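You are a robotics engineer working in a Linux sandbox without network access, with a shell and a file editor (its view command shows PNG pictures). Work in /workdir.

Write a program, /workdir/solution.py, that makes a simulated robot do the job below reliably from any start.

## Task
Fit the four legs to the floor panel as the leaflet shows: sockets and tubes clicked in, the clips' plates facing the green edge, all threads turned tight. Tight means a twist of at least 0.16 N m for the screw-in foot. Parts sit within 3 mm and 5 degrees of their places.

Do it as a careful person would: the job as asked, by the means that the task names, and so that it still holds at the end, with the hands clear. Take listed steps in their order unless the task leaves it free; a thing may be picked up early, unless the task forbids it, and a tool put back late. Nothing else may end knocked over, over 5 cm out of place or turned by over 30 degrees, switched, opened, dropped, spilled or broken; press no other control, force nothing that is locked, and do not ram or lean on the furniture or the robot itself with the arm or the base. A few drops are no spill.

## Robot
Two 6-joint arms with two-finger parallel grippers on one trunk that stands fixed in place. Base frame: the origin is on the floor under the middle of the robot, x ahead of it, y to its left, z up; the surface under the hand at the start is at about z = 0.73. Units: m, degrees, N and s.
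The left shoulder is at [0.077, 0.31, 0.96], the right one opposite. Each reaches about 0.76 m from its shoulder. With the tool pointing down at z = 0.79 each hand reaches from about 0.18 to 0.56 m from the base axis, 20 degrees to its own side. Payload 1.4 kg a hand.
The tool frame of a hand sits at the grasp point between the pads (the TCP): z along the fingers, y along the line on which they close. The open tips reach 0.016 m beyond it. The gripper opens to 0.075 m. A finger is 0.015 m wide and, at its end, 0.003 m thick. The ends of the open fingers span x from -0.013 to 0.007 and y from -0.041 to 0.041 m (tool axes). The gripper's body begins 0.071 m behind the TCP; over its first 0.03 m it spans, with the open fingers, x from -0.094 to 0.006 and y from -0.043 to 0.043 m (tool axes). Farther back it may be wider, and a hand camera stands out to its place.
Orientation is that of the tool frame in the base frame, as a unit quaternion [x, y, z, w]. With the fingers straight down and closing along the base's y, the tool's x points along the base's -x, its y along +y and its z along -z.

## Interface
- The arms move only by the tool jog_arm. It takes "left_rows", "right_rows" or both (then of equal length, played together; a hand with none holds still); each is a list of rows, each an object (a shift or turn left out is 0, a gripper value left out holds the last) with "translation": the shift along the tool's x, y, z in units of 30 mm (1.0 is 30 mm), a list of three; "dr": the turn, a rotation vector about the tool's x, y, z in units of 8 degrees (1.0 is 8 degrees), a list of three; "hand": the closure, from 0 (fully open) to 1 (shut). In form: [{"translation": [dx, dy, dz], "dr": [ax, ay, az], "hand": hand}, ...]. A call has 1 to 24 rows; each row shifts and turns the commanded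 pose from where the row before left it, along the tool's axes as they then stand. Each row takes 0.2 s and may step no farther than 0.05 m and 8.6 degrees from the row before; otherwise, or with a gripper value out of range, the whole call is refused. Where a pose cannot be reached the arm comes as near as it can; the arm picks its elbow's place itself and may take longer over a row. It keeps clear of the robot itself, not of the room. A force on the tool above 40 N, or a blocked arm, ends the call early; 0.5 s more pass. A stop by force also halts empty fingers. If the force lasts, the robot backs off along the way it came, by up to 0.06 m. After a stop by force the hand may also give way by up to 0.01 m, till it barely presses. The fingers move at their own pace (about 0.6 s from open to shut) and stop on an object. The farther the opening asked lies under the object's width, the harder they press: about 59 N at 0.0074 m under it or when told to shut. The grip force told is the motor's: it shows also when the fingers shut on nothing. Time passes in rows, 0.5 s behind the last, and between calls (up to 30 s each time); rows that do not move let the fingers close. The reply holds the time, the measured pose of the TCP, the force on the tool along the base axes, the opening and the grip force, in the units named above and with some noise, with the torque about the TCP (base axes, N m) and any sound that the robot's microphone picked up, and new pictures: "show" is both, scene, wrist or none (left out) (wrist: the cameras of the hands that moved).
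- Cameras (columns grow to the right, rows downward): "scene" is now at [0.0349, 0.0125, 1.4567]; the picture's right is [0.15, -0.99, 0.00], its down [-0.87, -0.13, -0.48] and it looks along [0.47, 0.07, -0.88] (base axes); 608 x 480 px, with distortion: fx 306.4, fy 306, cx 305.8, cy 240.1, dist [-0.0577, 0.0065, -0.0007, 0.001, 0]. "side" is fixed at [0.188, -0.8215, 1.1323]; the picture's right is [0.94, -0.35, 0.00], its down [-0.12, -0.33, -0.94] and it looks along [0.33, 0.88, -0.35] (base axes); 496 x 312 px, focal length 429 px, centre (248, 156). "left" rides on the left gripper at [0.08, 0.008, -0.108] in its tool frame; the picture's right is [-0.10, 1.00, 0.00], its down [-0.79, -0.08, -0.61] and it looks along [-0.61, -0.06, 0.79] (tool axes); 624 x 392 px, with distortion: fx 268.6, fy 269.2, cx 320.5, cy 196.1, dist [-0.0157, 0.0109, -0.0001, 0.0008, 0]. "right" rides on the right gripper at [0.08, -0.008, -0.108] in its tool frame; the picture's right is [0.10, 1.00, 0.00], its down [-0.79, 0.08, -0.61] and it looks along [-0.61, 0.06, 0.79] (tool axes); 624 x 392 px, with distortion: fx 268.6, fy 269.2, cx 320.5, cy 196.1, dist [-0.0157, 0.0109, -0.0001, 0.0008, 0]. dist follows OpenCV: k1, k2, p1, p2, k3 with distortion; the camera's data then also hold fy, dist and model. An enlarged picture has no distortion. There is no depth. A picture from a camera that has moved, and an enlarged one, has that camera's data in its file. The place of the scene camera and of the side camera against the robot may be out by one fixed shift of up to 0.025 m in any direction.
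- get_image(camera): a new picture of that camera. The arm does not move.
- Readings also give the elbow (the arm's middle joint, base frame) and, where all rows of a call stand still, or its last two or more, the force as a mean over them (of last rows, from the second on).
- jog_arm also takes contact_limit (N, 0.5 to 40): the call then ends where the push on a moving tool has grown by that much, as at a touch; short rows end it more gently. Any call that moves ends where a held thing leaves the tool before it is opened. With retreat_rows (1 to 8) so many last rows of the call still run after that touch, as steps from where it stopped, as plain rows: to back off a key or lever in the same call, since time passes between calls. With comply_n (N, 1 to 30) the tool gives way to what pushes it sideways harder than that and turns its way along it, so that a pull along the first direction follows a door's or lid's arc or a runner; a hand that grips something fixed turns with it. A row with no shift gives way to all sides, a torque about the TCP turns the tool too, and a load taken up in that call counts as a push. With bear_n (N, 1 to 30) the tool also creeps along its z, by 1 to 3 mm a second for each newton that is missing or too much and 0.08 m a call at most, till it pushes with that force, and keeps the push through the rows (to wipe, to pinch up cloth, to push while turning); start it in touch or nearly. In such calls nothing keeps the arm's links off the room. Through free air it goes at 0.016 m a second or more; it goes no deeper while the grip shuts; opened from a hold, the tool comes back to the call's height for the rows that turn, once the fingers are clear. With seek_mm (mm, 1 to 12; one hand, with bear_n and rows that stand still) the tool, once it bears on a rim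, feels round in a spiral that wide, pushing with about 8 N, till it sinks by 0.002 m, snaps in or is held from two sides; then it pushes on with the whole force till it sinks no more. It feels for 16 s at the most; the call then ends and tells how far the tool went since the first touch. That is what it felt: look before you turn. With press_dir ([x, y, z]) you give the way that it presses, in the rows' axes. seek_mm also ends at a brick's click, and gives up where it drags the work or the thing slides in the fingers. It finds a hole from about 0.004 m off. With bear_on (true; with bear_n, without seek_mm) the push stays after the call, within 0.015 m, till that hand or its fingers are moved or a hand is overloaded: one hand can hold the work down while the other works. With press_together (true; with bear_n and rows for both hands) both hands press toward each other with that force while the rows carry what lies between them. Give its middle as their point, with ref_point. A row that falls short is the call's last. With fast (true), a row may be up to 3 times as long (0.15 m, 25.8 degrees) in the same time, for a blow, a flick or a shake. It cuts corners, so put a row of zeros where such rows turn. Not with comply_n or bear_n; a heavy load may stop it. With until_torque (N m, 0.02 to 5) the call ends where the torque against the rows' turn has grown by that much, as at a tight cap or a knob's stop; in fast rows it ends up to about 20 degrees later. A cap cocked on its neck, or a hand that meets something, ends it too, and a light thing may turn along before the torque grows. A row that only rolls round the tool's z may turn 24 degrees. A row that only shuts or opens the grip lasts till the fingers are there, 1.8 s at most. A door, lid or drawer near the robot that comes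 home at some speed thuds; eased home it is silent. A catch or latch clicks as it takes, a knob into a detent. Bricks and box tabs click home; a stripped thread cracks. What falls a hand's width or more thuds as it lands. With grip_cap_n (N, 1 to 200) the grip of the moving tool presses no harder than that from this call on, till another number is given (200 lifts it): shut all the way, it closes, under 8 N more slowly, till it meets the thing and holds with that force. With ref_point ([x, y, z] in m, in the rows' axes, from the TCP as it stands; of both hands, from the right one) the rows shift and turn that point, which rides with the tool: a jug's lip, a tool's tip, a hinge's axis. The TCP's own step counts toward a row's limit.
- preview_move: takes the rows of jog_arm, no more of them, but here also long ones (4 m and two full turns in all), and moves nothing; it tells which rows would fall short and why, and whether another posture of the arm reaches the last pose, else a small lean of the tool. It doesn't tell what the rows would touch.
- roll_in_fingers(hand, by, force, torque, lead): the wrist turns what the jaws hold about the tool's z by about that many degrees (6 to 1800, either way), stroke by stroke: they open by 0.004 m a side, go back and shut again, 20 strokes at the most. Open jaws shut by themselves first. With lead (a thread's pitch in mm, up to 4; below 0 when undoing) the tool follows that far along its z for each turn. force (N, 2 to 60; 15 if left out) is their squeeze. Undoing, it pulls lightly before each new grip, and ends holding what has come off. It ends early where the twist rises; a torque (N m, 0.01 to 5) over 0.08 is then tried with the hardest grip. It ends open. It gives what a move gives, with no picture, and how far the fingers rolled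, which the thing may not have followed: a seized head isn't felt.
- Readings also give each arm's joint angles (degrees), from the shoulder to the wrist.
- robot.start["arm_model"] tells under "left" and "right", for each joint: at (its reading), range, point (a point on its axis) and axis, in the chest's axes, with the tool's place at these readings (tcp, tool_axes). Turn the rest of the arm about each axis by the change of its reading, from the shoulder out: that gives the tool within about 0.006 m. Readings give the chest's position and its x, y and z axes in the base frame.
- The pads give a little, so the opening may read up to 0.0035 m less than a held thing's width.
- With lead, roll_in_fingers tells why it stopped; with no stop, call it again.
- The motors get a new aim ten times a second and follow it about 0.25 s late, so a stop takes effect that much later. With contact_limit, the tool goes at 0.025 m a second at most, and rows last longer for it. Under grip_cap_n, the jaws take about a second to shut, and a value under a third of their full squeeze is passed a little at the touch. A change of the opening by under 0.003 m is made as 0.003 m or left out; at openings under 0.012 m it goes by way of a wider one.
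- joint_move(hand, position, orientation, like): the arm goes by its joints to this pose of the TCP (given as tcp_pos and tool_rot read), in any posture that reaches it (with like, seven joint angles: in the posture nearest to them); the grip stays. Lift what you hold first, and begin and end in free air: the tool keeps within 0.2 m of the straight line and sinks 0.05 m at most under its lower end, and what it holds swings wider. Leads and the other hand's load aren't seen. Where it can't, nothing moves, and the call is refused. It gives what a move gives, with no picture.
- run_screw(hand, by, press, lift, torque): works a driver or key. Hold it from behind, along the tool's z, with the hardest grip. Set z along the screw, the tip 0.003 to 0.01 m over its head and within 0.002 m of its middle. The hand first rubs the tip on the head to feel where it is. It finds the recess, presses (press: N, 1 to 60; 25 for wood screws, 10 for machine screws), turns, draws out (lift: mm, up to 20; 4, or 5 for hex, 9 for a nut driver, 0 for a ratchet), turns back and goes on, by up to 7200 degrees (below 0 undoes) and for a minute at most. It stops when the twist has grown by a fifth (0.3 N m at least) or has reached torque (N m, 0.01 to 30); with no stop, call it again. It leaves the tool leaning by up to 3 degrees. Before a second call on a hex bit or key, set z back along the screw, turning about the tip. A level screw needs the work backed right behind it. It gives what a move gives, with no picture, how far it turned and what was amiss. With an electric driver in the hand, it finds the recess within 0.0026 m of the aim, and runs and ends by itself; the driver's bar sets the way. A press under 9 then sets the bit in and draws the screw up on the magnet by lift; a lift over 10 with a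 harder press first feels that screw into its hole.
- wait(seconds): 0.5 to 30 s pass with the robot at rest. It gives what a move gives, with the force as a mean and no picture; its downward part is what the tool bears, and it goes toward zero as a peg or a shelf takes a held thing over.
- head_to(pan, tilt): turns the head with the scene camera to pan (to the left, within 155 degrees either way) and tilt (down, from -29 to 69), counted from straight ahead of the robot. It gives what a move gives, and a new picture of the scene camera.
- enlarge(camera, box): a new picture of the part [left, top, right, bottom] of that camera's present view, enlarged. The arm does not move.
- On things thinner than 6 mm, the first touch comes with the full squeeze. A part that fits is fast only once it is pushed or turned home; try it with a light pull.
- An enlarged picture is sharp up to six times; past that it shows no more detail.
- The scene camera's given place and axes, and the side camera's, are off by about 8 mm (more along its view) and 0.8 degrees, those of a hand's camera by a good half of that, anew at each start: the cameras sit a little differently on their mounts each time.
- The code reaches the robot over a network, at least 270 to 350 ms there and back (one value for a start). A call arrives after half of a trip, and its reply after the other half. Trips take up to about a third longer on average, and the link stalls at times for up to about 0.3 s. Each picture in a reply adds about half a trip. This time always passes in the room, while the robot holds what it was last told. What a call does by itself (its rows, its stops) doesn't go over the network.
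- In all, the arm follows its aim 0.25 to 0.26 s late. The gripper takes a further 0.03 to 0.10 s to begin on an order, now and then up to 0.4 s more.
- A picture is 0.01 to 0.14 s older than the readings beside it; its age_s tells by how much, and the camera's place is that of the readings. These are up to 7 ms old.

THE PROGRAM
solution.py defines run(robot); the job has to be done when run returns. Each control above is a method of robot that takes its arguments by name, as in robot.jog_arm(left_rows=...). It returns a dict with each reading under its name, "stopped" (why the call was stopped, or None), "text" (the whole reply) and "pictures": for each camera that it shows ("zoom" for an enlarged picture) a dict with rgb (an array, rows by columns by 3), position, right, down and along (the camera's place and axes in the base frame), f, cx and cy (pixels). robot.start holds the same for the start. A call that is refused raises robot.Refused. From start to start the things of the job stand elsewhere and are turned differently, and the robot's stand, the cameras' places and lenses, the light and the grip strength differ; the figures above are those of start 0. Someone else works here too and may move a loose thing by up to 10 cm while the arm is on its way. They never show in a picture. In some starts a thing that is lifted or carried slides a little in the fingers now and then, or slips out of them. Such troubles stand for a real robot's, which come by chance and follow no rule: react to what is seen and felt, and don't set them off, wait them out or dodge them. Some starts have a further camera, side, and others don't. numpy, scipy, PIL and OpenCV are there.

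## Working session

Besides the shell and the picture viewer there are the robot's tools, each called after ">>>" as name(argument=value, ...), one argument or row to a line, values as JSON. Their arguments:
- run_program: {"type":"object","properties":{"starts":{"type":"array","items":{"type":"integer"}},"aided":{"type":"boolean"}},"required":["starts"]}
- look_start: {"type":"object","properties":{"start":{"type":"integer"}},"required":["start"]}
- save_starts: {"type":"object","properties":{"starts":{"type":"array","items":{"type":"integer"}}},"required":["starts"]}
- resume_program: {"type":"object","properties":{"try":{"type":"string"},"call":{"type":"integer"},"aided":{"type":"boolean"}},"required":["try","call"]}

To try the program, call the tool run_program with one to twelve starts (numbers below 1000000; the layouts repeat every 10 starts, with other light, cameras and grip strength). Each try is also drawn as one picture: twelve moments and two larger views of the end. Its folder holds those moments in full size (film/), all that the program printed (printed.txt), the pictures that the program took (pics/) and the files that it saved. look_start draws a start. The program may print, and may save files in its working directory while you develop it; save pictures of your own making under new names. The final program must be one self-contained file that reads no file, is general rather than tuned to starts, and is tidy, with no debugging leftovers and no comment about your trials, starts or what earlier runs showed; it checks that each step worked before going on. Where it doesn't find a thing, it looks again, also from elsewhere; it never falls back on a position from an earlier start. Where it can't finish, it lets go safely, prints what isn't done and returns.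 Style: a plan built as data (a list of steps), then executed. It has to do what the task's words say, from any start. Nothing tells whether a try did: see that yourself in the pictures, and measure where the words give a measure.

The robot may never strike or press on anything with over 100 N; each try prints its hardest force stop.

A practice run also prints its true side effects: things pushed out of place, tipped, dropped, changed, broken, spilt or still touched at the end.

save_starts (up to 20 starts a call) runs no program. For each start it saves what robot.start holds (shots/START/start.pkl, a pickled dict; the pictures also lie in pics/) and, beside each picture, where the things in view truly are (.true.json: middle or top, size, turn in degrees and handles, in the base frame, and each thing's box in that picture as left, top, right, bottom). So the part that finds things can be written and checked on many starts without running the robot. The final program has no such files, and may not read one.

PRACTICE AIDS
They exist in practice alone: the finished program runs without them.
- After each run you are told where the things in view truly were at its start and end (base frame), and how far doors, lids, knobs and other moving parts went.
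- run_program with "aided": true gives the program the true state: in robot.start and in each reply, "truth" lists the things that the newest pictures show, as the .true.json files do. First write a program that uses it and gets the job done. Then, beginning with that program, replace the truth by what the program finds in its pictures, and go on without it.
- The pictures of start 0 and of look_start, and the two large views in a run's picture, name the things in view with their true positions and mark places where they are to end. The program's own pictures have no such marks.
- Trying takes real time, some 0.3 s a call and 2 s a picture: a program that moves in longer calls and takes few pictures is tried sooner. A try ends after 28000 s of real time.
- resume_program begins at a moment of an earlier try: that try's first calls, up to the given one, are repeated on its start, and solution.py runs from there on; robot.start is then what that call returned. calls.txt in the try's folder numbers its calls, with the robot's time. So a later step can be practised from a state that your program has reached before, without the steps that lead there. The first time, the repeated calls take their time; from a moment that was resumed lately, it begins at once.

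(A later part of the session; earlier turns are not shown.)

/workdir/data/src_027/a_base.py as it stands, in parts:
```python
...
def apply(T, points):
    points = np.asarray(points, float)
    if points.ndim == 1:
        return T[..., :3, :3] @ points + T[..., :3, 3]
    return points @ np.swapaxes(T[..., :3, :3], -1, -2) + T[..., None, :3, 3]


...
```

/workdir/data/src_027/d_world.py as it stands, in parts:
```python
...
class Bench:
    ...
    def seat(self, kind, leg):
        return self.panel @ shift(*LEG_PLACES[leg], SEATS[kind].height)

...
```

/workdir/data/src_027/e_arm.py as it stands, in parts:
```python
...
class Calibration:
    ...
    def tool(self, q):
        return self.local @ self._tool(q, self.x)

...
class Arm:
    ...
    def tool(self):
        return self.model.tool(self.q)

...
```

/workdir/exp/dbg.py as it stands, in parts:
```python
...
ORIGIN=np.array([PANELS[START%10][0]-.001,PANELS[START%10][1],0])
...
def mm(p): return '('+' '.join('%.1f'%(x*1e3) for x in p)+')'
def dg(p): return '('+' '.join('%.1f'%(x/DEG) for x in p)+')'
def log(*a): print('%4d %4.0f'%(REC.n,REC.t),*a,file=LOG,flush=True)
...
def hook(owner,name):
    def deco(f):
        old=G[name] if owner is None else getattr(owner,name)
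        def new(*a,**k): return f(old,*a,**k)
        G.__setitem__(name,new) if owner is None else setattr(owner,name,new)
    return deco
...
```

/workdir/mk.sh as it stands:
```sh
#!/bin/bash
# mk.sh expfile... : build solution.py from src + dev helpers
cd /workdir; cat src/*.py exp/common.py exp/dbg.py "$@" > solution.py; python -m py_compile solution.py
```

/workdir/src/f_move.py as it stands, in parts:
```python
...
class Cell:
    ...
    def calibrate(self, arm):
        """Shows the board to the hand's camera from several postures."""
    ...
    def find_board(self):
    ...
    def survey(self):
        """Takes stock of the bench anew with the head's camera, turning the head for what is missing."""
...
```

```bash
cd /workdir; cat exp/common.py exp/dbg.py; cat dev.py; cat l.sh lg.sh; cat ed.py
```

```text
import resource, pickle, time, os, sys, traceback, re
np.set_printoptions(precision=4,suppress=True,linewidth=200)
START=int(os.getcwd().split('start')[-1]) if 'start' in os.getcwd() else 0
class Rec:
    """dev recorder"""
    def __init__(s, robot):
        s._r=robot; s.Refused=robot.Refused; s.start=robot.start; s.f=open('log.pkl','wb'); s.n=0; s.t=0; s.truth=None; s.last=None; s.pics={}
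        s._save('start',{},robot.start)
    def _save(s,name,k,r):
        r=dict(r); s.t=r.get('time',s.t); s.last=r
        if r.get('truth') and r.get('pictures'): s.truth=r['truth']
        if not r.get('stopped'): r.pop('text',None)
        r['pictures']={c:dict(p,rgb=cv2.imencode('.jpg',p['rgb'],[cv2.IMWRITE_JPEG_QUALITY,95])[1]) for c,p in r.get('pictures',{}).items()}
        pickle.dump((s.n,name,k,r),s.f); s.f.flush()
    def note(s,tag,**k):
        pickle.dump((s.n,'note',{'tag':tag},dict(k,pictures={})),s.f); s.f.flush()
    def __getattr__(s,name):
        def f(**k):
            s.n+=1
            r=getattr(s._r,name)(**k); s._save(name,k,r); return r
        return f
PANELS={0:(.476,.11),1:(.476,-.04),2:(.526,.06),3:(.476,.11),4:(.426,.06),5:(.426,.01),6:(.476,.11),7:(.476,-.09),8:(.476,.01),9:(.426,.11)}
ORIGIN=np.array([PANELS[START%10][0]-.001,PANELS[START%10][1],0])
KINDS={'leg socket':'socket','leg tube':'tube','plinth clip':'clip','screw-in foot':'foot'}
G=globals(); REC=None; LOG=None; LAST={}; RESUME=None; STOP_AFTER=None; MOST_TROUBLES=99; CELL=None
def six(d): return '(%s|%s)'%(' '.join('%.1f'%x for x in d[:3]*1e3),' '.join('%.1f'%x for x in d[3:]/DEG))
def mm(p): return '('+' '.join('%.1f'%(x*1e3) for x in p)+')'
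def dg(p): return '('+' '.join('%.1f'%(x/DEG) for x in p)+')'
def log(*a): print('%4d %4.0f'%(REC.n,REC.t),*a,file=LOG,flush=True)
def overlay(view,shape,T,im=None):
    if im is None:
        im=(255*np.minimum(view.rgb/255.,1)**.6).astype(np.uint8); im[view.hidden>0]=im[view.hidden>0]*[1,.8,1]
    P,t,K=shape.edges(apply(inverse(T),view.eye)); uv=view.project(apply(T,P)); ok=view.shows(uv)
    for (u,v),k in zip(uv[ok],K[ok]): cv2.circle(im,(int(u*8),int(v*8)),6,[(255,0,0),(0,255,0),(255,255,0),(255,0,255)][k],-1,cv2.LINE_AA,3)
    return im
def dump(name,im): os.makedirs('dbg',exist_ok=True); cv2.imwrite('dbg/%04d_%s.jpg'%(REC.n,name),im[...,::-1],[cv2.IMWRITE_JPEG_QUALITY,88])
def vs_truth(kind,T):
    t=[t for t in REC.truth or [] if KINDS.get(t['name'])==kind]
    if not t: return ''
    m=apply(T,SHAPES[kind].middle); t=min(t,key=lambda t:norm(np.array(t['centre'])-ORIGIN-m))
    return 'ERR%s tilt %.1f/%s'%(mm(m-t['centre']+ORIGIN),angle(T[:3,2],EZ)/DEG,t.get('tilt'))+(' yaw %.1f/%s'%(np.arctan2(T[1,0],T[0,0])/DEG,t['yaw']+90) if kind=='clip' else '')
def hook(owner,name):
    def deco(f):
        old=G[name] if owner is None else getattr(owner,name)
        def new(*a,**k): return f(old,*a,**k)
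        G.__setitem__(name,new) if owner is None else setattr(owner,name,new)
    return deco
@hook(None,'fit')
def _(old,shape,view,*a,**k):
    r=old(shape,view,*a,**k); LAST.setdefault('fits',[]).append((view,r)); LAST['fits']=LAST['fits'][-60:]; return r
@hook(None,'locate_camera')
def _(old,view,*a,**k):
    r=old(view,*a,**k); LAST['loc']=(view,r); LAST['nloc']=LAST.get('nloc',0)+1; return r
@hook(Cell,'fix')
def _(old,c,arm,leg=None):
    LAST['nloc']=0; c.wrist_view(arm); before=arm.model.camera(arm.q); ok=old(c,arm,leg); v,(panel,cov,e1,e2)=LAST['loc']
    log('    fix',arm.side[0],'OK' if ok else 'FAILED','x%d'%LAST['nloc'],'%.2f/%d %.2f/%d'%(e1.support,len(e1.hit),e2.support,len(e2.hit)),'surprise',six(mismatch(before,v.camera,arm.tool[:3,3])),'sd',mm(np.sqrt(np.diag(cov)[:3])),'panel',mm(panel[:2,3]),'%.1f'%(np.arctan2(panel[1,0],panel[0,0])/DEG))
    if not ok or LAST['nloc']>1: dump('fix',overlay(v,PANEL_EDGES,panel,overlay(v,FIXTURE_EDGES,np.eye(4))))
    return ok
@hook(Cell,'fix_mount')
def _(old,c,arm):
    ok=old(c,arm); log('    mount',ok,'%.2f'%max(r.edges.support for v,r in LAST['fits'][-3:]),six(arm.model.x[12:])); return ok
def shares(e): return 'sup %.2f/%d o%.2f c%.2f'%(e.support,len(e.hit),e.share(OUTLINE),e.share(CREASE,STRIPE))
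@hook(Cell,'sight')
def _(old,c,arm,part):
    LAST['fits']=[]; local=arm.model.local; before=part.pose; ok=old(c,arm,part)
    if not LAST['fits']: log('    sight COVERED'); return ok
    v,r=next(((v,r) for v,r in LAST['fits'] if r.pose is part.pose),LAST['fits'][0])
    log('    sight',part.kind,ok,'x%d'%len(LAST['fits']),shares(r.edges),'slide %.1f'%(1e3*norm((arm.model.local@inverse(local))[:3,3])),'moved',six(mismatch(before,part.pose,part.middle)),vs_truth(part.kind,part.pose))
    REC.note('sight',kind=part.kind,before=before,pose=part.pose,camera=v.camera,hidden=np.packbits(v.hidden))
    dump('sight',overlay(v,part.shape,r.pose if part.pose is before else part.pose)); return ok
@hook(Cell,'look_in_hand')
def _(old,c,arm):
    LAST['fits']=[]; before=arm.grip; part=arm.held
    try: return old(c,arm)
    finally:
        if LAST['fits']:
            v,r=next(((v,r) for v,r in LAST['fits'] if r.pose is arm.grip),LAST['fits'][0])
            log('    hand',part.kind,'x%d'%len(LAST['fits']),shares(r.edges),'moved',six(mismatch(before,arm.grip,PAD)),'sd',six(np.sqrt(np.diag(r.covariance))),'w',arm.width,vs_truth(part.kind,arm.tool@arm.grip))
            REC.note('hand',kind=part.kind,before=before,pose=arm.grip,camera=v.camera,hidden=np.packbits(v.hidden)); dump('hand',overlay(v,part.shape,r.pose))
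@hook(Arm,'settle')
def _(old,arm,*a,**k):
    n=REC.n; e=old(arm,*a,**k)
    if 'above' in k or e>2*MM: log('    settle %.1f in %d'%(e*1e3,REC.n-n),'q3 %.0f'%(arm.q[2]/DEG))
    return e
@hook(Arm,'bear')
def _(old,arm,T,point,force):
    old(arm,T,point,force); log('    bear %.0f'%force,'off',mm(apply(arm.tool,point)-apply(T,point)),'turn %.1f'%(norm(between(T,arm.tool)[3:])/DEG),'F',arm.reply[arm.side+'_wrist_force'],arm.reply.get('heard',''))
@hook(Arm,'push')
def _(old,arm,point,forces):
    old(arm,point,forces)
    if arm.reply.get('heard'): log('    push %.0f'%max(forces),arm.reply.get('heard',''))
    LAST['push']=max(LAST.get('push',0),max(forces))
@hook(None,'press_home')
def _(old,arm):
    LAST['push']=0
    try: old(arm)
    finally: log('  pressed',arm.held.kind,'to %.0f'%LAST['push'],'clicked',arm.clicked,'firmest %.0f'%firmest_push(arm.side,arm.q))
@hook(Arm,'grasp')
def _(old,arm,opening,force=200):
    off=between(arm.wanted,arm.tool); old(arm,opening,force)
    if opening==0 and force==200: log('    shut w',arm.width,'off',six(off))
@hook(Arm,'send')
def _(old,arm,*a,**k):
    old(arm,*a,**k)
    if arm.reply.get('heard') and 'snap' not in str(arm.reply['heard']): log('    HEARD',arm.reply['heard'])
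@hook(Arm,'_read')
def _(old,arm,reply): arm.reply=reply; old(arm,reply)
@hook(Arm,'twist')
def _(old,arm):
    t=old(arm); LAST['screw'].append('%d:%d'%(arm.held.turned/DEG,t*100)); return t
@hook(None,'screw_in')
def _(old,*a,**k):
    LAST['screw']=[]
    try: old(*a,**k)
    finally: log('  twists',' '.join(LAST.pop('screw')))
@hook(None,'plan_strokes')
def _(old,*a):
    r=old(*a); log('  strokes',r[0].side,'lean %d'%round(r[1].lean/DEG),'%d'%round((r[2]-r[3])/DEG)); return r
@hook(None,'take')
def _(old,c,arm,part,grasp):
    log('  take',part.kind,mm(part.middle),'t%d'%round(angle(part.pose[:3,2],EZ)/DEG),arm.side,'h%d lean %d'%(round(apply(grasp.tool,PAD)[2]*1e3),round(grasp.lean/DEG)))
    ok=old(c,arm,part,grasp)
    if not ok: log('  REPLAN')
    return ok
@hook(None,'carry_out')
def _(old,c,m,leg):
    log('  move cost %.0f'%m.cost,'to leg' if m.place is None else 'to '+mm(m.place[:3,3])+' t%d'%round(angle(m.place[:3,2],EZ)/DEG)); return old(c,m,leg)
@hook(Cell,'head_view')
def _(old,c,pan,tilt):
    try: v=old(c,pan,tilt); LAST['head']=v.copy(); return v
    finally:
        v,(panel,cov,e1,e2)=LAST['loc']; log('    head',pan,tilt,'%.2f/%d %.2f/%d'%(e1.support,len(e1.hit),e2.support,len(e2.hit)),'panel',mm(panel[:2,3]),'%.1f'%(np.arctan2(panel[1,0],panel[0,0])/DEG))
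@hook(Finder,'seated')
def _(old,f,kind,seat):
    g=old(f,kind,seat); log('    seated',kind,mm(seat[:2,3]),'%.2f'%g.score,six(mismatch(seat,g.pose,seat[:3,3]))); return g
@hook(Finder,'search')
def _(old,f,*a):
    gs=old(f,*a); log('    found',' '.join('%s%.2f'%(g.kind[0],g.score) for g in gs)); return gs
@hook(Cell,'search')
def _(old,c,view,*a):
    v=view.copy(); old(c,view,*a); im=overlay(v,PANEL_EDGES,c.bench.panel)
    for p in c.bench.parts: im=overlay(v,p.shape,p.pose,im)
    dump('search',cv2.resize(im,None,fx=min(1,1500/im.shape[1]),fy=min(1,1500/im.shape[1]),interpolation=cv2.INTER_AREA)); log('    missing',{k:c.bench.missing(k) for k in SEATS if c.bench.missing(k)})
@hook(None,'recover')
def _(old,c):
    e=sys.exc_info()[1]
    if e is not None: LAST['troubles']=LAST.get('troubles',0)+1; log('TROUBLE',repr(e),' < '.join(f.name for f in traceback.extract_tb(e.__traceback__)[::-1] if f.name not in('_','new')))
    old(c)
@hook(None,'clear_hand')
def _(old,c,arm):
    try: old(c,arm)
    except Exception as e: log('TROUBLE in clear_hand',repr(e)); raise
class Enough(BaseException): pass
def plain(c):
    parts=c.bench.parts
    return {'n':REC.n,'parts':[dict(vars(p)) for p in parts],'bench':dict(vars(c.bench),parts=None),'head':c.head_frame,'random':c.random,
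      'arms':{s:(dict(vars(a),robot=None,model=None,picture=None,reply=dict(a.reply,pictures={}),held=parts.index(a.held) if a.held in parts else None),dict(vars(a.model))) for s,a in c.arms.items()}}
def restore(run,n):
    d=pickle.load(open('/workdir/runs/%s/ck/%d.pkl'%(run,n),'rb')); REC.n=n
    c=Cell.__new__(Cell); c.robot=REC; c.arms={}; parts=[Part(**p) for p in d['parts']]; c.head_frame=d['head']; c.random=d['random']
    for s,(a,m) in d['arms'].items():
        A=Arm.__new__(Arm); A.adrift=99; A.__dict__.update(a); A.robot=REC; A.model=Calibration.__new__(Calibration); A.model.__dict__.update(m); A.held=None if a['held'] is None else parts[a['held']]; c.arms[s]=A
    c.bench=Bench.__new__(Bench); c.bench.__dict__.update(d['bench']); c.bench.parts=parts
    return c
@hook(None,'make_plan')
def _(old):
    plan=old()
    def wrapped(i,step,action):
        def f(c,*a,**k):
            if STOP_AFTER is not None and i>STOP_AFTER or LAST.get('troubles',0)>=MOST_TROUBLES: raise Enough()
            if c.bench and i: os.makedirs('ck',exist_ok=True); pickle.dump(plain(c),open('ck/%d.pkl'%REC.n,'wb'))
            log('STEP',i,step.text,'cpu %.0f'%time.process_time(),'rss %d'%(resource.getrusage(0).ru_maxrss/1e3)); action(c,*a,**k)
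        return f
    for i,step in enumerate(plan): step.action=wrapped(i,step,step.action)
    if RESUME: plan[0].passed=True; plan[5].passed=CELL.bench.on_leg('tube',0) is not None
    return plan
_run=run
def run(robot):
    global REC,LOG,CELL,Cell
    REC=Rec(robot); LOG=open('log.txt','w')
    if RESUME:
        CELL=restore(*RESUME); Real=Cell; Cell=lambda robot:CELL
    try: _run(REC)
    except Enough: pass
    except Exception: log('CRASH',traceback.format_exc()); raise
    finally:
        log('END cpu %.0f'%time.process_time()); print('calls',REC.n,'time %.0f'%REC.t,'cpu %.0f'%time.process_time())
import pickle, glob, json, numpy as np, cv2, sys
np.set_printoptions(precision=4,suppress=True,linewidth=200)
def load(run,pics=True):
    if not run.startswith('runs/'): run='runs/'+run
    f=open(run+'/log.pkl','rb'); out=[]
    while True:
        try: n,name,k,r=pickle.load(f)
        except Exception: break
        if pics:
            for p in r['pictures'].values(): p['rgb']=cv2.imdecode(p['rgb'],1)
        out.append((n,name,k,r))
    return out
def dec(p):
    return dict(p,rgb=cv2.imdecode(p['rgb'],1)) if p['rgb'].ndim<3 else p
def save(name,rgb): cv2.imwrite('v/'+name+'.png',np.ascontiguousarray(rgb[...,::-1]) if rgb.ndim==3 else rgb)
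def grid(ims,cols,w=None):
    ims=[np.dstack([i]*3) if i.ndim==2 else i for i in ims]
    if w: ims=[cv2.resize(i,(w,int(i.shape[0]*w/i.shape[1])),interpolation=cv2.INTER_AREA if i.shape[1]>w else cv2.INTER_CUBIC) for i in ims]
    h=max(i.shape[0] for i in ims); w=max(i.shape[1] for i in ims)
    W=np.zeros((h*((len(ims)+cols-1)//cols),w*cols,3),np.uint8)
    for j,i in enumerate(ims): W[(j//cols)*h:(j//cols)*h+i.shape[0],(j%cols)*w:(j%cols)*w+i.shape[1]]=i
    return W
PANELS={0:(.476,.11),1:(.476,-.04),2:(.526,.06),3:(.476,.11),4:(.426,.06),5:(.426,.01),6:(.476,.11),7:(.476,-.09),8:(.476,.01),9:(.426,.11)}
def truth(s):
    th={}
    for f in glob.glob(f'/workdir/shots/{s%20}/pics/*.true.json'):
        for t in json.load(open(f))['things']: th[(t['name'],tuple(t['centre']))]=t
    return [t for k,t in sorted(th.items())]
def src(*names):
    g=sys._getframe(1).f_globals
    for f in sorted(glob.glob('/workdir/src/*.py')):
        if not names or f.split('/')[-1][0] in names: exec(compile(open(f).read(),f,'exec'),g)
def draw(view,shape,T,im=None,col=None):
    g=sys._getframe(1).f_globals
    if im is None: im=(255*np.minimum(view.rgb/255.,1)**.6).astype(np.uint8)
    P,t,K=shape.edges(g['apply'](g['inverse'](T),view.eye)); uv=view.project(g['apply'](T,P)); ok=view.shows(uv)
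    for (u,v),k in zip(uv[ok],K[ok]): cv2.circle(im,(int(u*8),int(v*8)),6,col or [(255,0,0),(0,255,0),(255,255,0),(255,0,255)][k],-1,cv2.LINE_AA,3)
    return im
def scene_views(run):
    g=sys._getframe(1).f_globals; View=g['View']
    L=load(run,False); S=[dec(r['pictures']['scene']) for n,nm,k,r in L if nm=='head_to'][-1]
    v=View(S,g['stated_camera'](S)); O=g['search_board'](v); v.camera=g['inverse'](O)@v.camera
    g['locate_camera']([v],np.array([0,0,.75]),g['spread'](.02,2),(5,3,2))
    Z=[View(dec(r['pictures']['zoom']),v.camera) for n,nm,k,r in L if nm=='enlarge' and k['camera']=='scene']
    r=g['locate_camera'](Z,np.array([0,0,.75]),g['spread'](.005,.5),(6,3,2)); v.camera=Z[0].camera
    return v,Z,O,r,g['stated_camera'](S)
RUNS={0:'004_start0',1:'004_start1',2:'004_start2',**{s:f'005_start{s}' for s in range(3,10)}}
#!/bin/bash
# l.sh run start from to
./lg.sh $1_start$2 $3 $4 | grep -vE "seated|found|missing \{\}" | cut -c1-165; echo
#!/bin/bash
# lg.sh run [from to] : with a range, everything; else only the notable lines
f=/workdir/runs/$1/log.txt
if [ -n "$2" ]; then awk -v a=$2 -v b=$3 '$1>=a && $1<=b' $f | sed -E 's/ sd \([^)]*\)//; s/  +/ /g' | cut -c1-190
else python3 - $f <<'P'
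import sys,re
for l in open(sys.argv[1]):
    keep=re.search('STEP|TROUBLE|FAILED|REPLAN|HEARD|take|False|CRASH|twists|strokes|END|missing {.+}|pressed|^[A-Z ] *[A-Za-z]',l) and 'missing {}' not in l
    m=re.search(r'ERR\(([^)]*)\)',l)
    if m and max(abs(float(x)) for x in m.group(1).split())>4: keep=True
    m=re.search(r'settle ([0-9.]+)',l)
    if m and float(m.group(1))>3: keep=True
    m=re.search(r'bear 4 off \(\S+ \S+ (\S+)\)',l)
    if m and float(m.group(1))>3.5: keep=True
    m=re.search(r'hand \w+ x(\d+) sup ([0-9.]+)',l)
    if m and (int(m.group(1))>1 or float(m.group(2))<.7): keep=True
    if keep:
        l=re.sub(r' sd \([^)]*\)','',l.rstrip()); l=re.sub(r'STEP (\d+) .* cpu',r'STEP \1 cpu',l); print(re.sub('  +',' ',l)[:230])
P
fi
import glob
def rep(f,old,new,count=1):
    p=glob.glob('/workdir/src/%s_*.py'%f)[0] if len(f)==1 else '/workdir/'+f
    s=open(p).read()
    assert s.count(old)>=1,('NOT FOUND',f,old)
    assert count is None or s.count(old)==count,('COUNT',s.count(old),f,old)
    open(p,'w').write(s.replace(old,new))
```

```bash
cd /workdir && sed -n 1,158p src/g_plan.py; sed -n 60,171p src/d_world.py
```

```text
# --------------------------------------------------------------------------------------
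# Choosing grasps, and resting places where one grasp cannot do it all
# --------------------------------------------------------------------------------------

STAND_OFF = 0.048                                   # the hand looks at a part from this far back
HOVER = 0.018                                       # and at a leg with the part this far above it
MOST_DEFLECTION = 20 * DEG                          # of a joint, in a short push
MOVE_COST = 10.0
END_ON_COST = {"socket": 1.0, "tube": 6.0, "foot": 5.0, "clip": 0.0}    # seen along its axis, a part hides its tilt
ENTRIES = [(room * MM, shift(0, aside * MM, -short * MM), cost) for room, aside, short, cost in (
    (7, 0, 0, 0), (4, 0, 0, 1), (4, 0, 4, 1.8), (4, 3, 0, 2), (4, -3, 0, 2), (4, 7, 0, 4), (4, -7, 0, 4))]


@dataclass
class Grasp:
    """The tool's pose in a part's frame. On a round part it may be spun about the part's axis."""
    tool: np.ndarray
    width: float
    cost: float = 0.0
    seats: bool = True                              # whether the part can be put on its leg with it

    @property
    def lean(self):
        """From along the part's axis; above zero the hand's camera sees the part's side."""
        return np.arctan2(-self.tool[2, 0], -self.tool[2, 2])


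def grasps_of(kind, *groups):
    """The grasps at each (place in mm, width, cost, seats, leans, azimuths) in which the hand clears the part."""
    shape, grasps = SHAPES[kind], []
    for place, width, cost, seats, leans, azimuths in groups:
        for lean, azimuth in itertools.product(leans, azimuths):
            tool = pose(tool_axes(azimuth * DEG, lean * DEG), np.array(place) * MM) @ shift(*-PAD)
            spread_out, shut = hand_balls((width + 2 * min(width, 7)) * MM), hand_balls(width * MM)
            way_in = np.array([tool @ shift(0, 0, -back) for back in np.linspace(0, STAND_OFF, 13)])
            if ((shape.distance(apply(way_in, spread_out[:, :3])) - spread_out[:, 3]).min() > 0.8 * MM
                    and (shape.distance(apply(tool, shut[:, :3])) - shut[:, 3]).min() > -0.8 * MM):
                end_on = abs(unit(apply(tool, LENS) - shape.middle)[2]) > np.cos(19 * DEG)
                grasps.append(Grasp(tool, width * MM, cost + end_on * END_ON_COST[kind], seats))
    return grasps


ALL_LEANS = [*range(-170, -60, 10), *range(-60, 60, 5), *range(60, 181, 10)]
RING_AZIMUTHS = [base + turn for base in (0, 180) for turn in (0, -20, 20, -38, 38)]
GRASPS = {
    "socket": grasps_of("socket", ((0, 0, 20), 41, 0, True, ALL_LEANS, [0]), ((0, 0, 2), 56, 3, False, ALL_LEANS, [0])),
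    "tube": grasps_of("tube", *(((0, 0, z), 32, cost, z > 40, ALL_LEANS, [0])
                                for z, cost in ((20, 0.3), (34, 0.2), (48, 0.2), (62, 0.1), (77, 0), (85, 0.5)))),
    "foot": grasps_of("foot", *(((0, 0, z), 46.5, cost, True, ALL_LEANS, [0])
                                for z, cost in ((9, 0), (2, 0.3), (14, 0.3))),
                      ((0, 0, -16), 19.4, 0.5, False, ALL_LEANS, [0])),
    "clip": grasps_of("clip", ((0, 0, 15), 41.6, 0, True, (-10, 0, 10), RING_AZIMUTHS),
                      ((0, 0, 17), 41.6, 0.2, True, (-35, -22, 22, 32, 40, 46), RING_AZIMUTHS),
                      ((0, 0, 9), 41.6, 1, False, range(-130, 131, 20), (0, 180)),
                      *(((-7.5, y, 17), 53, 2, False, (-110, -90, -70, -35, -20, 0, 20, 32, 40, 46, 70, 90, 110),
                         (90, -90)) for y in (-12, 12))),
}
PLATE_PINCHES = grasps_of("clip", *(((-32.2, end * y, 12), 4.5, 0, True, leans, [end * azimuth]) for end in (-1, 1)
                                    for y, azimuth, leans in ((21.5, 90, range(-50, -9, 5)), (20, -90, (55, 60, 65)))))


def spins_of(kind, step):
    return pose(rot(np.arange(0, 360, step)[:, None] * DEG * EZ)) if SHAPES[kind].round else np.eye(4)[None]


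def torque_per_newton(side, q):
    """The joint torques that press straight down at the TCP."""
    return -jacobian(side, q)[..., 2, :]


def firmest_push(side, q):
    return MOST_DEFLECTION / abs(torque_per_newton(side, q) / STIFFNESS).max(-1)


def weigh_entries(bench, arm, tools, width, part, lift, slack=0.0):
    """For each tool pose, the cost of getting the fingers there and away again, and the entry that does it best.

    An entry is the room left for each finger (little at a clip's plate) and an offset of the hand. A loose part may be
    taken less deeply or off its middle, and a lying tube rolls aside. With slack, the hand may come that much closer.
    """
    loose = part is not None and part.state == "loose"
    slack += 3.5 * MM if loose and part.hemmed else 0.0
    count = 7 if loose and part.kind == "tube" and abs(part.pose[2, 2]) < 0.3 else 5 if loose else 2
    costs, chosen = np.full(len(tools), np.inf), np.zeros(len(tools), int)
    unsettled = np.arange(len(tools))
    for number, (room, offset, cost) in enumerate(ENTRIES[:count]):
        unsettled = unsettled[costs[unsettled] > cost + 0.3]
        if len(unsettled) and room < max(width, 5 * MM):
            at = tools[unsettled] @ offset
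            way = [at @ shift(0, 0, -back) for back in (0, 0.018, STAND_OFF)]
            way += [shift(0, 0, up) @ at for up in (lift / 2, lift)]
            q, joint_room = arm.model.joints(np.array(way))
            centres, radii = arm.balls(q, width + 2 * room, loaded=False)
            gap = bench.gap(centres, radii + np.clip(0.3 * radii - 0.5 * MM, 0, 5 * MM), [part], 0.008).min(0)
            joint_room = joint_room.min(0)
            reached = joint_room > (0 if slack else 2 * DEG)
            cramped = np.maximum(1.25 - gap / (4 * MM), 0) ** 2 + np.maximum(1.25 - joint_room / (8 * DEG), 0) ** 2
            total = np.where(reached & (gap > 0.7 * MM - slack), cost + 3 * cramped, np.inf)
            chosen[unsettled[total < costs[unsettled]]] = number
            costs[unsettled] = np.minimum(costs[unsettled], total)
            unsettled = unsettled[reached & (gap > -0.012)]
    return costs, chosen


class Options:
    """What it costs each arm to take or leave a part at one pose, with each grasp and spin.

    The costs start out hopeful; check() adds what it takes to keep clear of the things round about.
    """

    def __init__(self, bench, kind, place, grasps, arms, part=None, seated=False, step=15):
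        self.bench, self.place, self.grasps, self.arms, self.part = bench, place, grasps, arms, part
        self.lift = 0.0 if seated and part else SEATS[kind].depth + HOVER if seated else 0.04
        tools = (place @ spins_of(kind, step))[None] @ np.array([grasp.tool for grasp in grasps])[:, None]
        lean = angle(tools[..., :3, 2], -EZ)
        extremes = np.array([[89, 0, -122], [-76, 0, -84], [-3, 10, 0], [-3, -10, 0]]) * MM
        lowest = (apply(tools, extremes)[..., 2] - [0.02, 0.02, 0, 0]).min(-1)
        usable = (lean < 80 * DEG) & (lowest > TABLE_TOP + 0.003)
        own = np.array([grasp.cost for grasp in grasps])[:, None] + (3 if seated else 1.2) * (lean / (45 * DEG)) ** 2
        if seated:
            usable &= np.array([grasp.seats for grasp in grasps])[:, None]
            own += np.array([1.5 * (-58 * DEG < grasp.lean < -18 * DEG) for grasp in grasps])[:, None]
        self.tools, self.costs = tools, np.full((len(arms),) + lean.shape, np.inf)
        for costs, arm in zip(self.costs, arms):
            q, room = arm.model.joints(tools[usable])
            cost = np.where(room > 3.5 * DEG, own[usable] + 3 * np.maximum(1 - room / (16 * DEG), 0) ** 2, np.inf)
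            cost += 0.5 * (q[:, 5] / 1.5) ** 2 + 0.5 * q[:, 4] ** 2
            if seated and kind in SNAP_IN:
                reached = np.isfinite(cost)
                cost[reached] += np.clip((40 - firmest_push(arm.side, q[reached])) / 3, 0, 20 if part else 5)
            costs[usable] = cost
        self.cost = self.costs.min(-1)
        self.checked = ~np.isfinite(self.cost)

    def add(self, cost):
        self.costs += cost
        self.cost += cost

    def check(self, a, g):
        if not self.checked[a, g]:
            costs = self.costs[a, g]
            spins = np.flatnonzero(np.isfinite(costs))
            costs[spins] += weigh_entries(self.bench, self.arms[a], self.tools[g, spins], self.grasps[g].width,
                                          self.part, self.lift)[0]
            self.cost[a, g], self.checked[a, g] = costs.min(), True

    def best(self, bias=0.0):
        """The arm, grasp and tool pose that cost least, with a bias for each."""
        while True:
            total = self.costs + bias
            a, g, spin = np.unravel_index(total.argmin(), total.shape)
            if not np.isfinite(total[a, g, spin]):
                raise Trouble("the hand has no room for that grasp")
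            if self.checked[a, g]:
                return self.arms[a], self.grasps[g], self.tools[g, spin]
            self.check(a, g)


SEATS = {"socket": Seat(0.757, -0.011, 0.011, None), "tube": Seat(0.761, 0.0, 0.022, "socket"),
         "clip": Seat(0.783, 0.0, 0.073, "tube"), "foot": Seat(0.865, -0.022, 0.013, "tube")}
SNAP_IN = ("socket", "tube")
ORDER = [(kind, leg) for kind in SEATS for leg in range(4) if kind != "clip" or LEG_PLACES[leg, 0] < 0]
LAST_LEG = ORDER[-1][1]
THREAD_PITCH, THREAD_TURN = 3 * MM, 1095 * DEG      # from where the foot drops in to its stop


@dataclass(eq=False)
class Part:
    kind: str
    pose: np.ndarray
    state: str = "loose"                            # loose, held, placed (on its leg, not yet home) or fitted
    leg: int = None
    shifted: bool = False                           # whether it has been set down where there is room round it
    hemmed: bool = False                            # whether the fingers have to graze what is next to it
    turned: float = 0.0                             # how far a foot has been screwed in

    @property
    def shape(self):
        return (SHAPES if self.leg is None else MOUNTED)[self.kind]

    @property
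    def middle(self):
        return apply(self.pose, self.shape.middle)

    @property
    def pieces(self):
        return [apply(self.pose, piece) for piece in self.shape.pieces]


class Bench:
    """What stands round the robot, in the board's frame."""

    def __init__(self, base):
        self.parts = []
        self.panel = np.eye(4)
        self.base = base                            # the pose of the robot's base
        self.berth = 0.0                            # extra room to be given to the legs

    def move_panel(self, T):
        for part in self.parts:
            if part.leg is not None:
                part.pose = T @ inverse(self.panel) @ part.pose
        self.panel = T

    def seat(self, kind, leg):
        return self.panel @ shift(*LEG_PLACES[leg], SEATS[kind].height)

    def on_leg(self, kind, leg):
        return next((part for part in self.parts if part.kind == kind and part.leg == leg), None)

    def loose(self, kind):
        return [part for part in self.parts if part.kind == kind and part.state == "loose"]

    def ahead(self, kind, berth=0.0):
        """The bench as it will be when only the last part of this kind is left to fit."""
        bench = copy.copy(self)
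        bench.berth = berth
        bench.parts = [part for part in self.parts if part.state == "loose"]
        bench.parts += [Part(k, self.seat(k, leg), "fitted", leg) for k, leg in ORDER[:ORDER.index((kind, LAST_LEG))]]
        return bench

    def fitted(self, kind, leg):
        part = self.on_leg(kind, leg)
        return part is not None and part.state == "fitted"

    def askew(self, clip):
        """How far a clip on its leg is turned from facing the green edge."""
        x = self.panel[:3, :3].T @ clip.pose[:3, 0]
        return np.arctan2(x[1], x[0])

    def looks_home(self, part, askew):
        highest = SEATS[part.kind].height + (-4.5 if part.kind == "foot" else 3) * MM
        return part.pose[2, 3] < highest and (part.kind != "clip" or abs(self.askew(part)) < askew)

    def missing(self, kind):
        """How many parts of this kind are not accounted for."""
        return sum(k == kind for k, _ in ORDER) - sum(part.kind == kind for part in self.parts)

    def on_panel(self, point):
        x, y, _ = apply(inverse(self.panel), point)
        return PANEL[0] < x < PANEL[1] and PANEL[2] < y < PANEL[3]

    def gap(self, centres, radii, skip=(), most=0.06, woodwork=True):
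        """The least gap between each set of balls (..., balls, 3) and everything but the skipped parts."""
        shape = centres.shape[:-1]
        centres, radii = centres.reshape(-1, 3), np.broadcast_to(radii, shape).ravel()
        gap = np.full(len(centres), most)
        low = np.flatnonzero(centres[:, 2] - radii < 0.885 + most)
        panel, panel_half = slab(*PANEL)
        floor = [slab(*block) for block in (TABLE, BOARD, *RACKS)] + [(self.panel @ panel, panel_half)]
        lowest = low[centres[low, 2] - radii[low] < RACKS[:, 4].max() + most]
        tall = [LEAFLET, *TOOL_STAND] + [(self.base @ T, half) for T, half in ROBOT_BODY]
        for boxes, chosen, margin in ((floor if woodwork else [], lowest, 0), (tall, slice(None), 0.008)):
            for T, half in boxes:
                a, b, c = abs(T[:3, :3].T @ (centres[chosen] - T[:3, 3]).T) - half[:, None]
                outside = np.sqrt(np.maximum(a, 0) ** 2 + np.maximum(b, 0) ** 2 + np.maximum(c, 0) ** 2)
                inside = np.minimum(np.maximum(np.maximum(a, b), c), 0)
                gap[chosen] = np.minimum(gap[chosen], outside + inside - radii[chosen] - margin)
        x, y, z = centres[low].T
        for part in self.parts:
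            if part.state != "held" and part not in skip:
                px, py, pz = part.middle
                wide = radii + self.berth if self.berth and part.leg is not None else radii
                near = low[(x - px) ** 2 + (y - py) ** 2 + (z - pz) ** 2 < (part.shape.radius + most + wide[low]) ** 2]
                if len(near):
                    distance = part.shape.distance(apply(inverse(part.pose), centres[near]))
                    gap[near] = np.minimum(gap[near], distance - wide[near])
        return gap.reshape(shape).min(-1)
```

```bash
cd /workdir && sed -n 1,60p src/f_move.py | sed -n 18,34p; cat > exp/lean.py <<'E'
MOST_TROUBLES=4
_run2=run
def tubes(tag):
    r=REC.get_image(camera='scene')
    for t in r.get('truth') or []:
        if t['name'] in('leg tube','leg socket') and abs(t['centre'][0]-ORIGIN[0]+.065)<.02 and abs(t['centre'][1]-ORIGIN[1]+.1)<.02: log(tag,t)
@hook(None,'set_up')
def _(old,c,dither):
    tubes('TRUE')
    c.find_board(); c.survey()
    for kind in ('socket','tube'):
        for p in c.bench.parts:
            if p.leg is not None and p.kind==kind and (kind=='socket' or p.leg<2): p.state='fitted'; p.pose=c.bench.seat(kind,p.leg)
        c.survey()
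    for arm in reversed(c.arms.values()): c.calibrate(arm)
@hook(None,'make_room')
def _(old,c,dither): pass
@hook(Arm,'push')
def _(old,arm,point,forces):
    old(arm,point,forces); r=arm.reply
    log('      push %.0f'%max(forces),'tip',mm(apply(arm.tool,point)-CELL0[0].bench.seat(arm.held.kind,arm.held.leg)[:3,3]),'tilt',dg((arm.tool@arm.grip)[:2,2]),'F',r[arm.side+'_wrist_force'],'w',arm.width); tubes('      ')
CELL0=[]
@hook(Cell,'find_board')
def _(old,c): CELL0.append(c); old(c)
STOP_AFTER=8
def run(robot):
    pics={}
    for s in('left','right'): r=robot.get_image(camera=s); pics.update(r['pictures'])
    r=robot.wait(seconds=0.5)
    class R:
        start=dict(r,pictures=pics); Refused=robot.Refused
        def __getattr__(s,n): return getattr(robot,n)
    _run2(R())
E
./mk.sh exp/lean.py && echo built
```

```text
class Cell:
    """The robot at its bench: both arms, the head's camera and what is known of the parts."""

    def __init__(self, robot):
        self.robot = robot
        self.arms = {side: Arm(robot, side, np.eye(4)) for side in SIDES}
        self.bench = None
        self.head_frame = None                      # the base frame in the board's frame, as the head's camera has it
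        self.random = np.random.default_rng(0)
        self.setbacks = (Trouble, robot.Refused, np.linalg.LinAlgError, cv2.error)

    def other(self, arm):
        return self.arms[SIDES[arm.side == SIDES[0]]]

    # ---- ways through free air

built
```

>>> resume_program(
  try="029_start2342",
  call=270,
  aided=true,
)

```text
start 2342: the program ran to its end; ended at 857 s after 189 calls; force stops 0; side effects: none; picture: runs/030_start2342/film.png
truly, at the start (base frame, m): plinth clip middle [0.636, 0.397, 0.748], turned -3.0 degrees; plinth clip middle [0.707, 0.329, 0.748], turned -3.0 degrees; leg socket middle [0.499, 0.461, 0.758], turned 10.0 degrees; leg tube middle [0.359, 0.122, 0.755], turned 16.0 degrees; screw-in foot middle [0.344, -0.122, 0.758], turned -130.0 degrees; leg socket middle [0.426, 0.249, 0.758], turned -1.0 degrees; leg tube middle [0.661, -0.291, 0.755], turned 2.0 degrees; screw-in foot middle [0.494, -0.411, 0.749], turned 35.0 degrees; leg socket middle [0.345, 0.416, 0.757], turned -127.0 degrees; leg tube middle [0.381, -0.301, 0.755], turned 94.0 degrees; screw-in foot middle [0.617, -0.356, 0.762], turned -72.0 degrees; leg socket middle [0.528, 0.252, 0.758], turned 107.0 degrees; leg tube middle [0.397, -0.349, 0.755], turned 88.0 degrees; screw-in foot middle [0.53, -0.172, 0.76], turned 162.0 degrees; leg kit board middle [0.525, 0.06, 0.747], turned -90.0 degrees; unit floor panel middle [0.526, 0.06, 0.748], turned -90.0 degrees
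truly, at the end (base frame, m): plinth clip middle [0.636, 0.397, 0.748], turned -3.0 degrees; plinth clip middle [0.707, 0.329, 0.748], turned -3.0 degrees; leg socket middle [0.46, 0.16, 0.765], turned -52.0 degrees; leg tube middle [0.61, 0.16, 0.809], turned -128.0 degrees; screw-in foot middle [0.344, -0.122, 0.758], turned -130.0 degrees; leg socket middle [0.61, -0.04, 0.765], turned -19.0 degrees; leg tube middle [0.66, -0.291, 0.755], turned 3.0 degrees; screw-in foot middle [0.494, -0.411, 0.749], turned 35.0 degrees; leg socket middle [0.46, -0.04, 0.765], turned 168.0 degrees; leg tube middle [0.61, -0.04, 0.809], turned 133.0 degrees; screw-in foot middle [0.62, -0.358, 0.76], turned -74.0 degrees; leg socket middle [0.61, 0.16, 0.765], turned 155.0 degrees; leg tube middle [0.464, -0.039, 0.817], turned 146.0 degrees; screw-in foot middle [0.531, -0.172, 0.759], turned 162.0 degrees
truly, parts that move: way bar (green end pushed in: it drives in; red: o slides from -5 (shut) to 5 (open) mm: 5 at the start, 5 to 5 on the way, 5 at the end
While trying to click in the tube of leg 3: the tube is not on leg 3 as it should be.
While trying to click in the tube of leg 3: the tube on leg 3 has not clicked.
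While trying to click in the tube of leg 3: the tube is not on leg 3 as it should be.
While trying to click in the tube of leg 3: the tube on leg 3 has not clicked.
Not done: click in the tube of leg 3; click in the tube of leg 4; slide a clip onto leg 3, its plate toward the green edge; slide a clip onto leg 4, its plate toward the green edge; screw in the foot of leg 1 till it is tight; screw in the foot of leg 2 till it is tight; screw in the foot of leg 3 till it is tight; screw in the foot of leg 4 till it is tight; park the hands and inspect the work.
calls 186 time 852 cpu 70
```

```bash
cd /workdir && cp data/solution_v2.py solution.py; grep -vE "seated|found|missing \{\}|leg socket" runs/030_start2342/log.txt | sed -E "s/ sd \([^)]*\)//; s/  +/ /g; s/'name': 'leg tube', //; s/'size': \[[^]]*\], //" | cut -c1-200
```

```text
 0 540 STEP 0 find the kit and learn where the hands are cpu 1 rss 114
 1 540 TRUE {'centre': [0.465, -0.042, 0.819], 'yaw': 147.0, 'tilt': 8, 'foot_top_z': [0.769, 0.868]}
 13 546 head 0 58 0.71/622 0.66/170 panel (-0.2 -0.0) -0.0
 13 546 missing {'tube': 1}
 26 565 head 14 52 0.75/599 0.96/110 panel (-0.1 0.0) -0.1
 26 565 missing {'tube': 1}
 35 581 head -14 64 0.72/600 0.96/110 panel (-0.1 -0.0) -0.0
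 35 581 missing {'tube': 1}
 44 594 head 0 58 0.74/597 0.97/110 panel (-0.2 -0.0) -0.1
 53 606 head 0 58 0.75/594 0.98/106 panel (-0.2 -0.0) -0.0
 54 622 mount True 0.78 (0.7 1.4 4.8|-0.0 0.0 -0.0)
 54 622 fix r OK x1 0.84/387 0.93/80 surprise (1.9 4.7 0.8|-1.2 -1.3 -2.4) panel (-0.4 -0.2) -0.0
 55 626 fix r OK x1 0.81/197 0.97/91 surprise (0.7 -0.8 -0.7|-0.4 -0.2 -0.2) panel (-0.2 0.1) -0.1
 56 630 fix r OK x1 0.81/230 0.90/19 surprise (-1.2 -0.4 -0.5|-0.2 -0.0 -0.2) panel (-0.2 -0.1) -0.0
 57 634 fix r OK x1 0.82/251 0.96/71 surprise (-1.5 -1.5 -0.9|-0.3 0.1 0.2) panel (0.1 -0.1) -0.1
 60 644 mount True 0.94 (4.0 2.8 -5.4|-0.1 0.1 0.0)
 60 644 fix l OK x1 0.88/262 0.84/85 surprise (4.1 4.3 1.5|-1.0 -1.2 2.2) panel (0.1 -0.0) -0.1
 61 647 fix l OK x1 0.78/193 0.97/67 surprise (-1.3 1.9 -1.7|0.6 0.1 0.2) panel (0.1 -0.0) -0.1
 62 652 fix l OK x1 0.84/174 0.94/34 surprise (-1.3 -3.4 -3.1|-0.0 -0.4 0.1) panel (0.7 0.7) -0.1
 63 656 fix l OK x1 0.83/236 0.94/52 surprise (-1.4 2.8 -0.0|0.3 0.4 -0.2) panel (0.5 0.4) -0.1
 63 656 STEP 5 move parts that the legs would hem in cpu 44 rss 328
 63 656 STEP 8 click in the tube of leg 3 cpu 44 rss 328
 63 656 take tube (-64.4 -100.7 809.2) t2 right h77 lean 15
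 68 670 fix r OK x1 0.90/233 0.96/49 surprise (0.0 0.2 -0.2|0.2 0.1 -0.0) panel (0.4 -0.1) -0.2
 69 670 sight tube False x20 sup 0.60/129 o0.65 c0.49 slide 0.0 moved (1.4 -0.7 -5.9|-0.3 3.7 -23.8) ERR(-2.7 0.9 -15.6) tilt 4.1/8
 69 670 TROUBLE Trouble('the tube is not on leg 3 as it should be') stand_off < take < take_on_leg < click_in < f < execute
 82 683 head 0 58 0.75/594 0.98/106 panel (-0.2 -0.0) -0.0
 82 683 STEP 8 click in the tube of leg 3 cpu 50 rss 328
 82 683 take tube (-65.0 -101.2 809.1) t2 right h77 lean 15
 84 699 fix r OK x1 0.91/232 0.96/50 surprise (-0.5 -0.1 -0.1|0.1 -0.0 0.1) panel (0.0 -0.2) -0.1
 85 699 sight tube True x20 sup 0.54/133 o0.59 c0.44 slide 0.0 moved (1.8 0.2 -5.5|0.4 2.2 0.1) ERR(-2.9 0.7 -15.3) tilt 3.8/8
 90 709 shut w 0.031 off (0.2 -0.4 -0.4|0.2 0.1 -0.0)
 91 711 push 12 tip (-0.8 -0.7 -6.5) tilt (2.7 -2.2) F [3.7, 2.9, 13.0] w 0.031
 92 711 {'centre': [0.465, -0.041, 0.818], 'yaw': 147.0, 'tilt': 7, 'foot_top_z': [0.769, 0.868]}
 93 713 push 15 tip (-1.1 -0.4 -6.7) tilt (2.8 -2.2) F [-3.6, -2.6, 10.1] w 0.031
 94 713 {'centre': [0.465, -0.041, 0.818], 'yaw': 147.0, 'tilt': 7, 'foot_top_z': [0.769, 0.868]}
 95 715 push 18 tip (-1.5 0.2 -6.6) tilt (2.8 -2.2) F [0.5, -0.2, 10.7] w 0.031
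 96 715 {'centre': [0.465, -0.041, 0.818], 'yaw': 147.0, 'tilt': 7, 'foot_top_z': [0.769, 0.868]}
 97 717 push 20 tip (-1.5 0.1 -6.7) tilt (2.7 -2.2) F [3.1, 2.9, 11.4] w 0.031
 98 717 {'centre': [0.465, -0.041, 0.818], 'yaw': 147.0, 'tilt': 7, 'foot_top_z': [0.769, 0.868]}
 99 720 push 23 tip (-1.0 -0.8 -7.0) tilt (2.6 -2.3) F [-3.9, -2.7, 10.4] w 0.031
 100 720 {'centre': [0.465, -0.041, 0.818], 'yaw': 147.0, 'tilt': 7, 'foot_top_z': [0.769, 0.868]}
 101 722 push 26 tip (-1.2 -0.9 -7.1) tilt (2.7 -2.2) F [-3.5, -0.9, 9.7] w 0.031
 102 722 {'centre': [0.465, -0.041, 0.818], 'yaw': 147.0, 'tilt': 7, 'foot_top_z': [0.768, 0.868]}
 103 725 push 29 tip (-1.5 -0.4 -7.2) tilt (2.8 -2.2) F [-5.0, -2.5, 10.3] w 0.031
 104 725 {'centre': [0.465, -0.041, 0.818], 'yaw': 147.0, 'tilt': 7, 'foot_top_z': [0.768, 0.868]}
 105 727 push 31 tip (-1.7 -0.0 -6.9) tilt (2.7 -2.1) F [-0.1, 0.2, 11.0] w 0.031
 106 727 {'centre': [0.464, -0.041, 0.818], 'yaw': 147.0, 'tilt': 7, 'foot_top_z': [0.768, 0.868]}
 107 730 push 34 tip (-1.5 -0.4 -7.0) tilt (2.7 -2.1) F [-0.4, -0.4, 12.6] w 0.031
 108 730 {'centre': [0.464, -0.041, 0.818], 'yaw': 147.0, 'tilt': 7, 'foot_top_z': [0.768, 0.868]}
 110 734 push 0 tip (-1.5 0.8 -5.8) tilt (2.6 -2.2) F [0.8, -0.2, 2.8] w 0.031
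 111 734 {'centre': [0.464, -0.041, 0.818], 'yaw': 147.0, 'tilt': 7, 'foot_top_z': [0.768, 0.868]}
 111 734 pressed tube to 34 clicked False firmest 62
 114 740 TROUBLE Trouble('the tube on leg 3 has not clicked') click_in < f < execute
 127 751 head 0 58 0.75/593 0.98/106 panel (-0.2 -0.0) -0.0
 127 751 STEP 8 click in the tube of leg 3 cpu 57 rss 328
 127 751 take tube (-65.1 -100.4 808.1) t0 right h62 lean 20
 129 771 fix r OK x1 0.82/206 0.92/50 surprise (-1.3 1.0 0.2|0.1 0.0 0.3) panel (-0.1 -0.2) -0.1
 130 771 sight tube False x20 sup 0.71/124 o0.81 c0.56 slide 0.0 moved (4.9 1.2 -1.3|1.3 5.6 12.0) ERR(0.8 0.6 -10.7) tilt 5.8/7
 130 771 TROUBLE Trouble('the tube is not on leg 3 as it should be') stand_off < take < take_on_leg < click_in < f < execute
 143 783 head 0 58 0.75/594 0.98/106 panel (-0.1 -0.0) -0.0
 143 783 STEP 8 click in the tube of leg 3 cpu 64 rss 328
 143 783 take tube (-65.1 -100.3 808.2) t0 right h77 lean 10
 145 802 fix r OK x1 0.87/226 0.96/54 surprise (-0.2 -0.2 -0.3|0.1 -0.0 0.0) panel (0.0 -0.2) -0.1
 146 802 sight tube True x20 sup 0.57/137 o0.70 c0.35 slide 0.0 moved (2.7 0.2 -7.9|0.5 3.0 0.0) ERR(-1.0 0.7 -17.6) tilt 3.1/7
 150 811 shut w 0.031 off (-0.9 -0.2 -1.1|-0.2 -0.5 0.0)
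 151 812 push 12 tip (-0.0 -0.9 -10.2) tilt (3.2 -0.8) F [-2.5, -0.6, 15.4] w 0.031
 152 812 {'centre': [0.465, -0.039, 0.818], 'yaw': 146.0, 'tilt': 7, 'foot_top_z': [0.768, 0.868]}
 153 814 push 15 tip (-0.2 -1.1 -10.3) tilt (3.2 -0.7) F [-1.6, -0.6, 16.0] w 0.031
 154 814 {'centre': [0.464, -0.039, 0.818], 'yaw': 146.0, 'tilt': 7, 'foot_top_z': [0.768, 0.867]}
 155 817 push 18 tip (-0.4 -1.0 -10.4) tilt (3.3 -0.7) F [-7.5, -4.2, 13.8] w 0.031
 156 817 {'centre': [0.464, -0.039, 0.818], 'yaw': 146.0, 'tilt': 7, 'foot_top_z': [0.768, 0.867]}
 157 819 push 20 tip (-0.6 -1.3 -10.4) tilt (3.5 -0.6) F [-7.3, -3.5, 14.6] w 0.0308
 158 819 {'centre': [0.464, -0.039, 0.818], 'yaw': 146.0, 'tilt': 7, 'foot_top_z': [0.768, 0.867]}
 159 821 push 23 tip (-0.6 -1.3 -10.4) tilt (3.5 -0.5) F [-2.0, -0.8, 15.5] w 0.0308
 160 821 {'centre': [0.464, -0.039, 0.817], 'yaw': 146.0, 'tilt': 7, 'foot_top_z': [0.768, 0.867]}
 161 824 push 26 tip (-0.7 -1.4 -10.4) tilt (3.6 -0.4) F [-6.6, -3.9, 13.4] w 0.0308
 162 824 {'centre': [0.464, -0.039, 0.817], 'yaw': 146.0, 'tilt': 7, 'foot_top_z': [0.768, 0.867]}
 163 826 push 29 tip (-0.9 -1.2 -10.5) tilt (3.5 -0.5) F [1.7, 2.3, 17.0] w 0.0308
 164 826 {'centre': [0.464, -0.04, 0.817], 'yaw': 146.0, 'tilt': 7, 'foot_top_z': [0.768, 0.867]}
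 165 829 push 31 tip (-1.3 -1.1 -10.7) tilt (3.5 -0.4) F [-3.7, -2.4, 14.8] w 0.0308
 166 829 {'centre': [0.464, -0.04, 0.817], 'yaw': 146.0, 'tilt': 6, 'foot_top_z': [0.767, 0.867]}
 169 834 push 0 tip (-0.8 -0.5 -8.7) tilt (3.4 -0.5) F [-2.8, -1.2, 1.5] w 0.0308
 170 834 {'centre': [0.464, -0.039, 0.817], 'yaw': 146.0, 'tilt': 6, 'foot_top_z': [0.767, 0.867]}
 170 834 pressed tube to 31 clicked False firmest 61
 173 841 TROUBLE Trouble('the tube on leg 3 has not clicked') click_in < f < execute
 186 852 head 0 58 0.74/594 0.98/106 panel (-0.1 -0.0) -0.0
 186 852 TROUBLE Enough() f < execute < run
 186 852 END cpu 70
```

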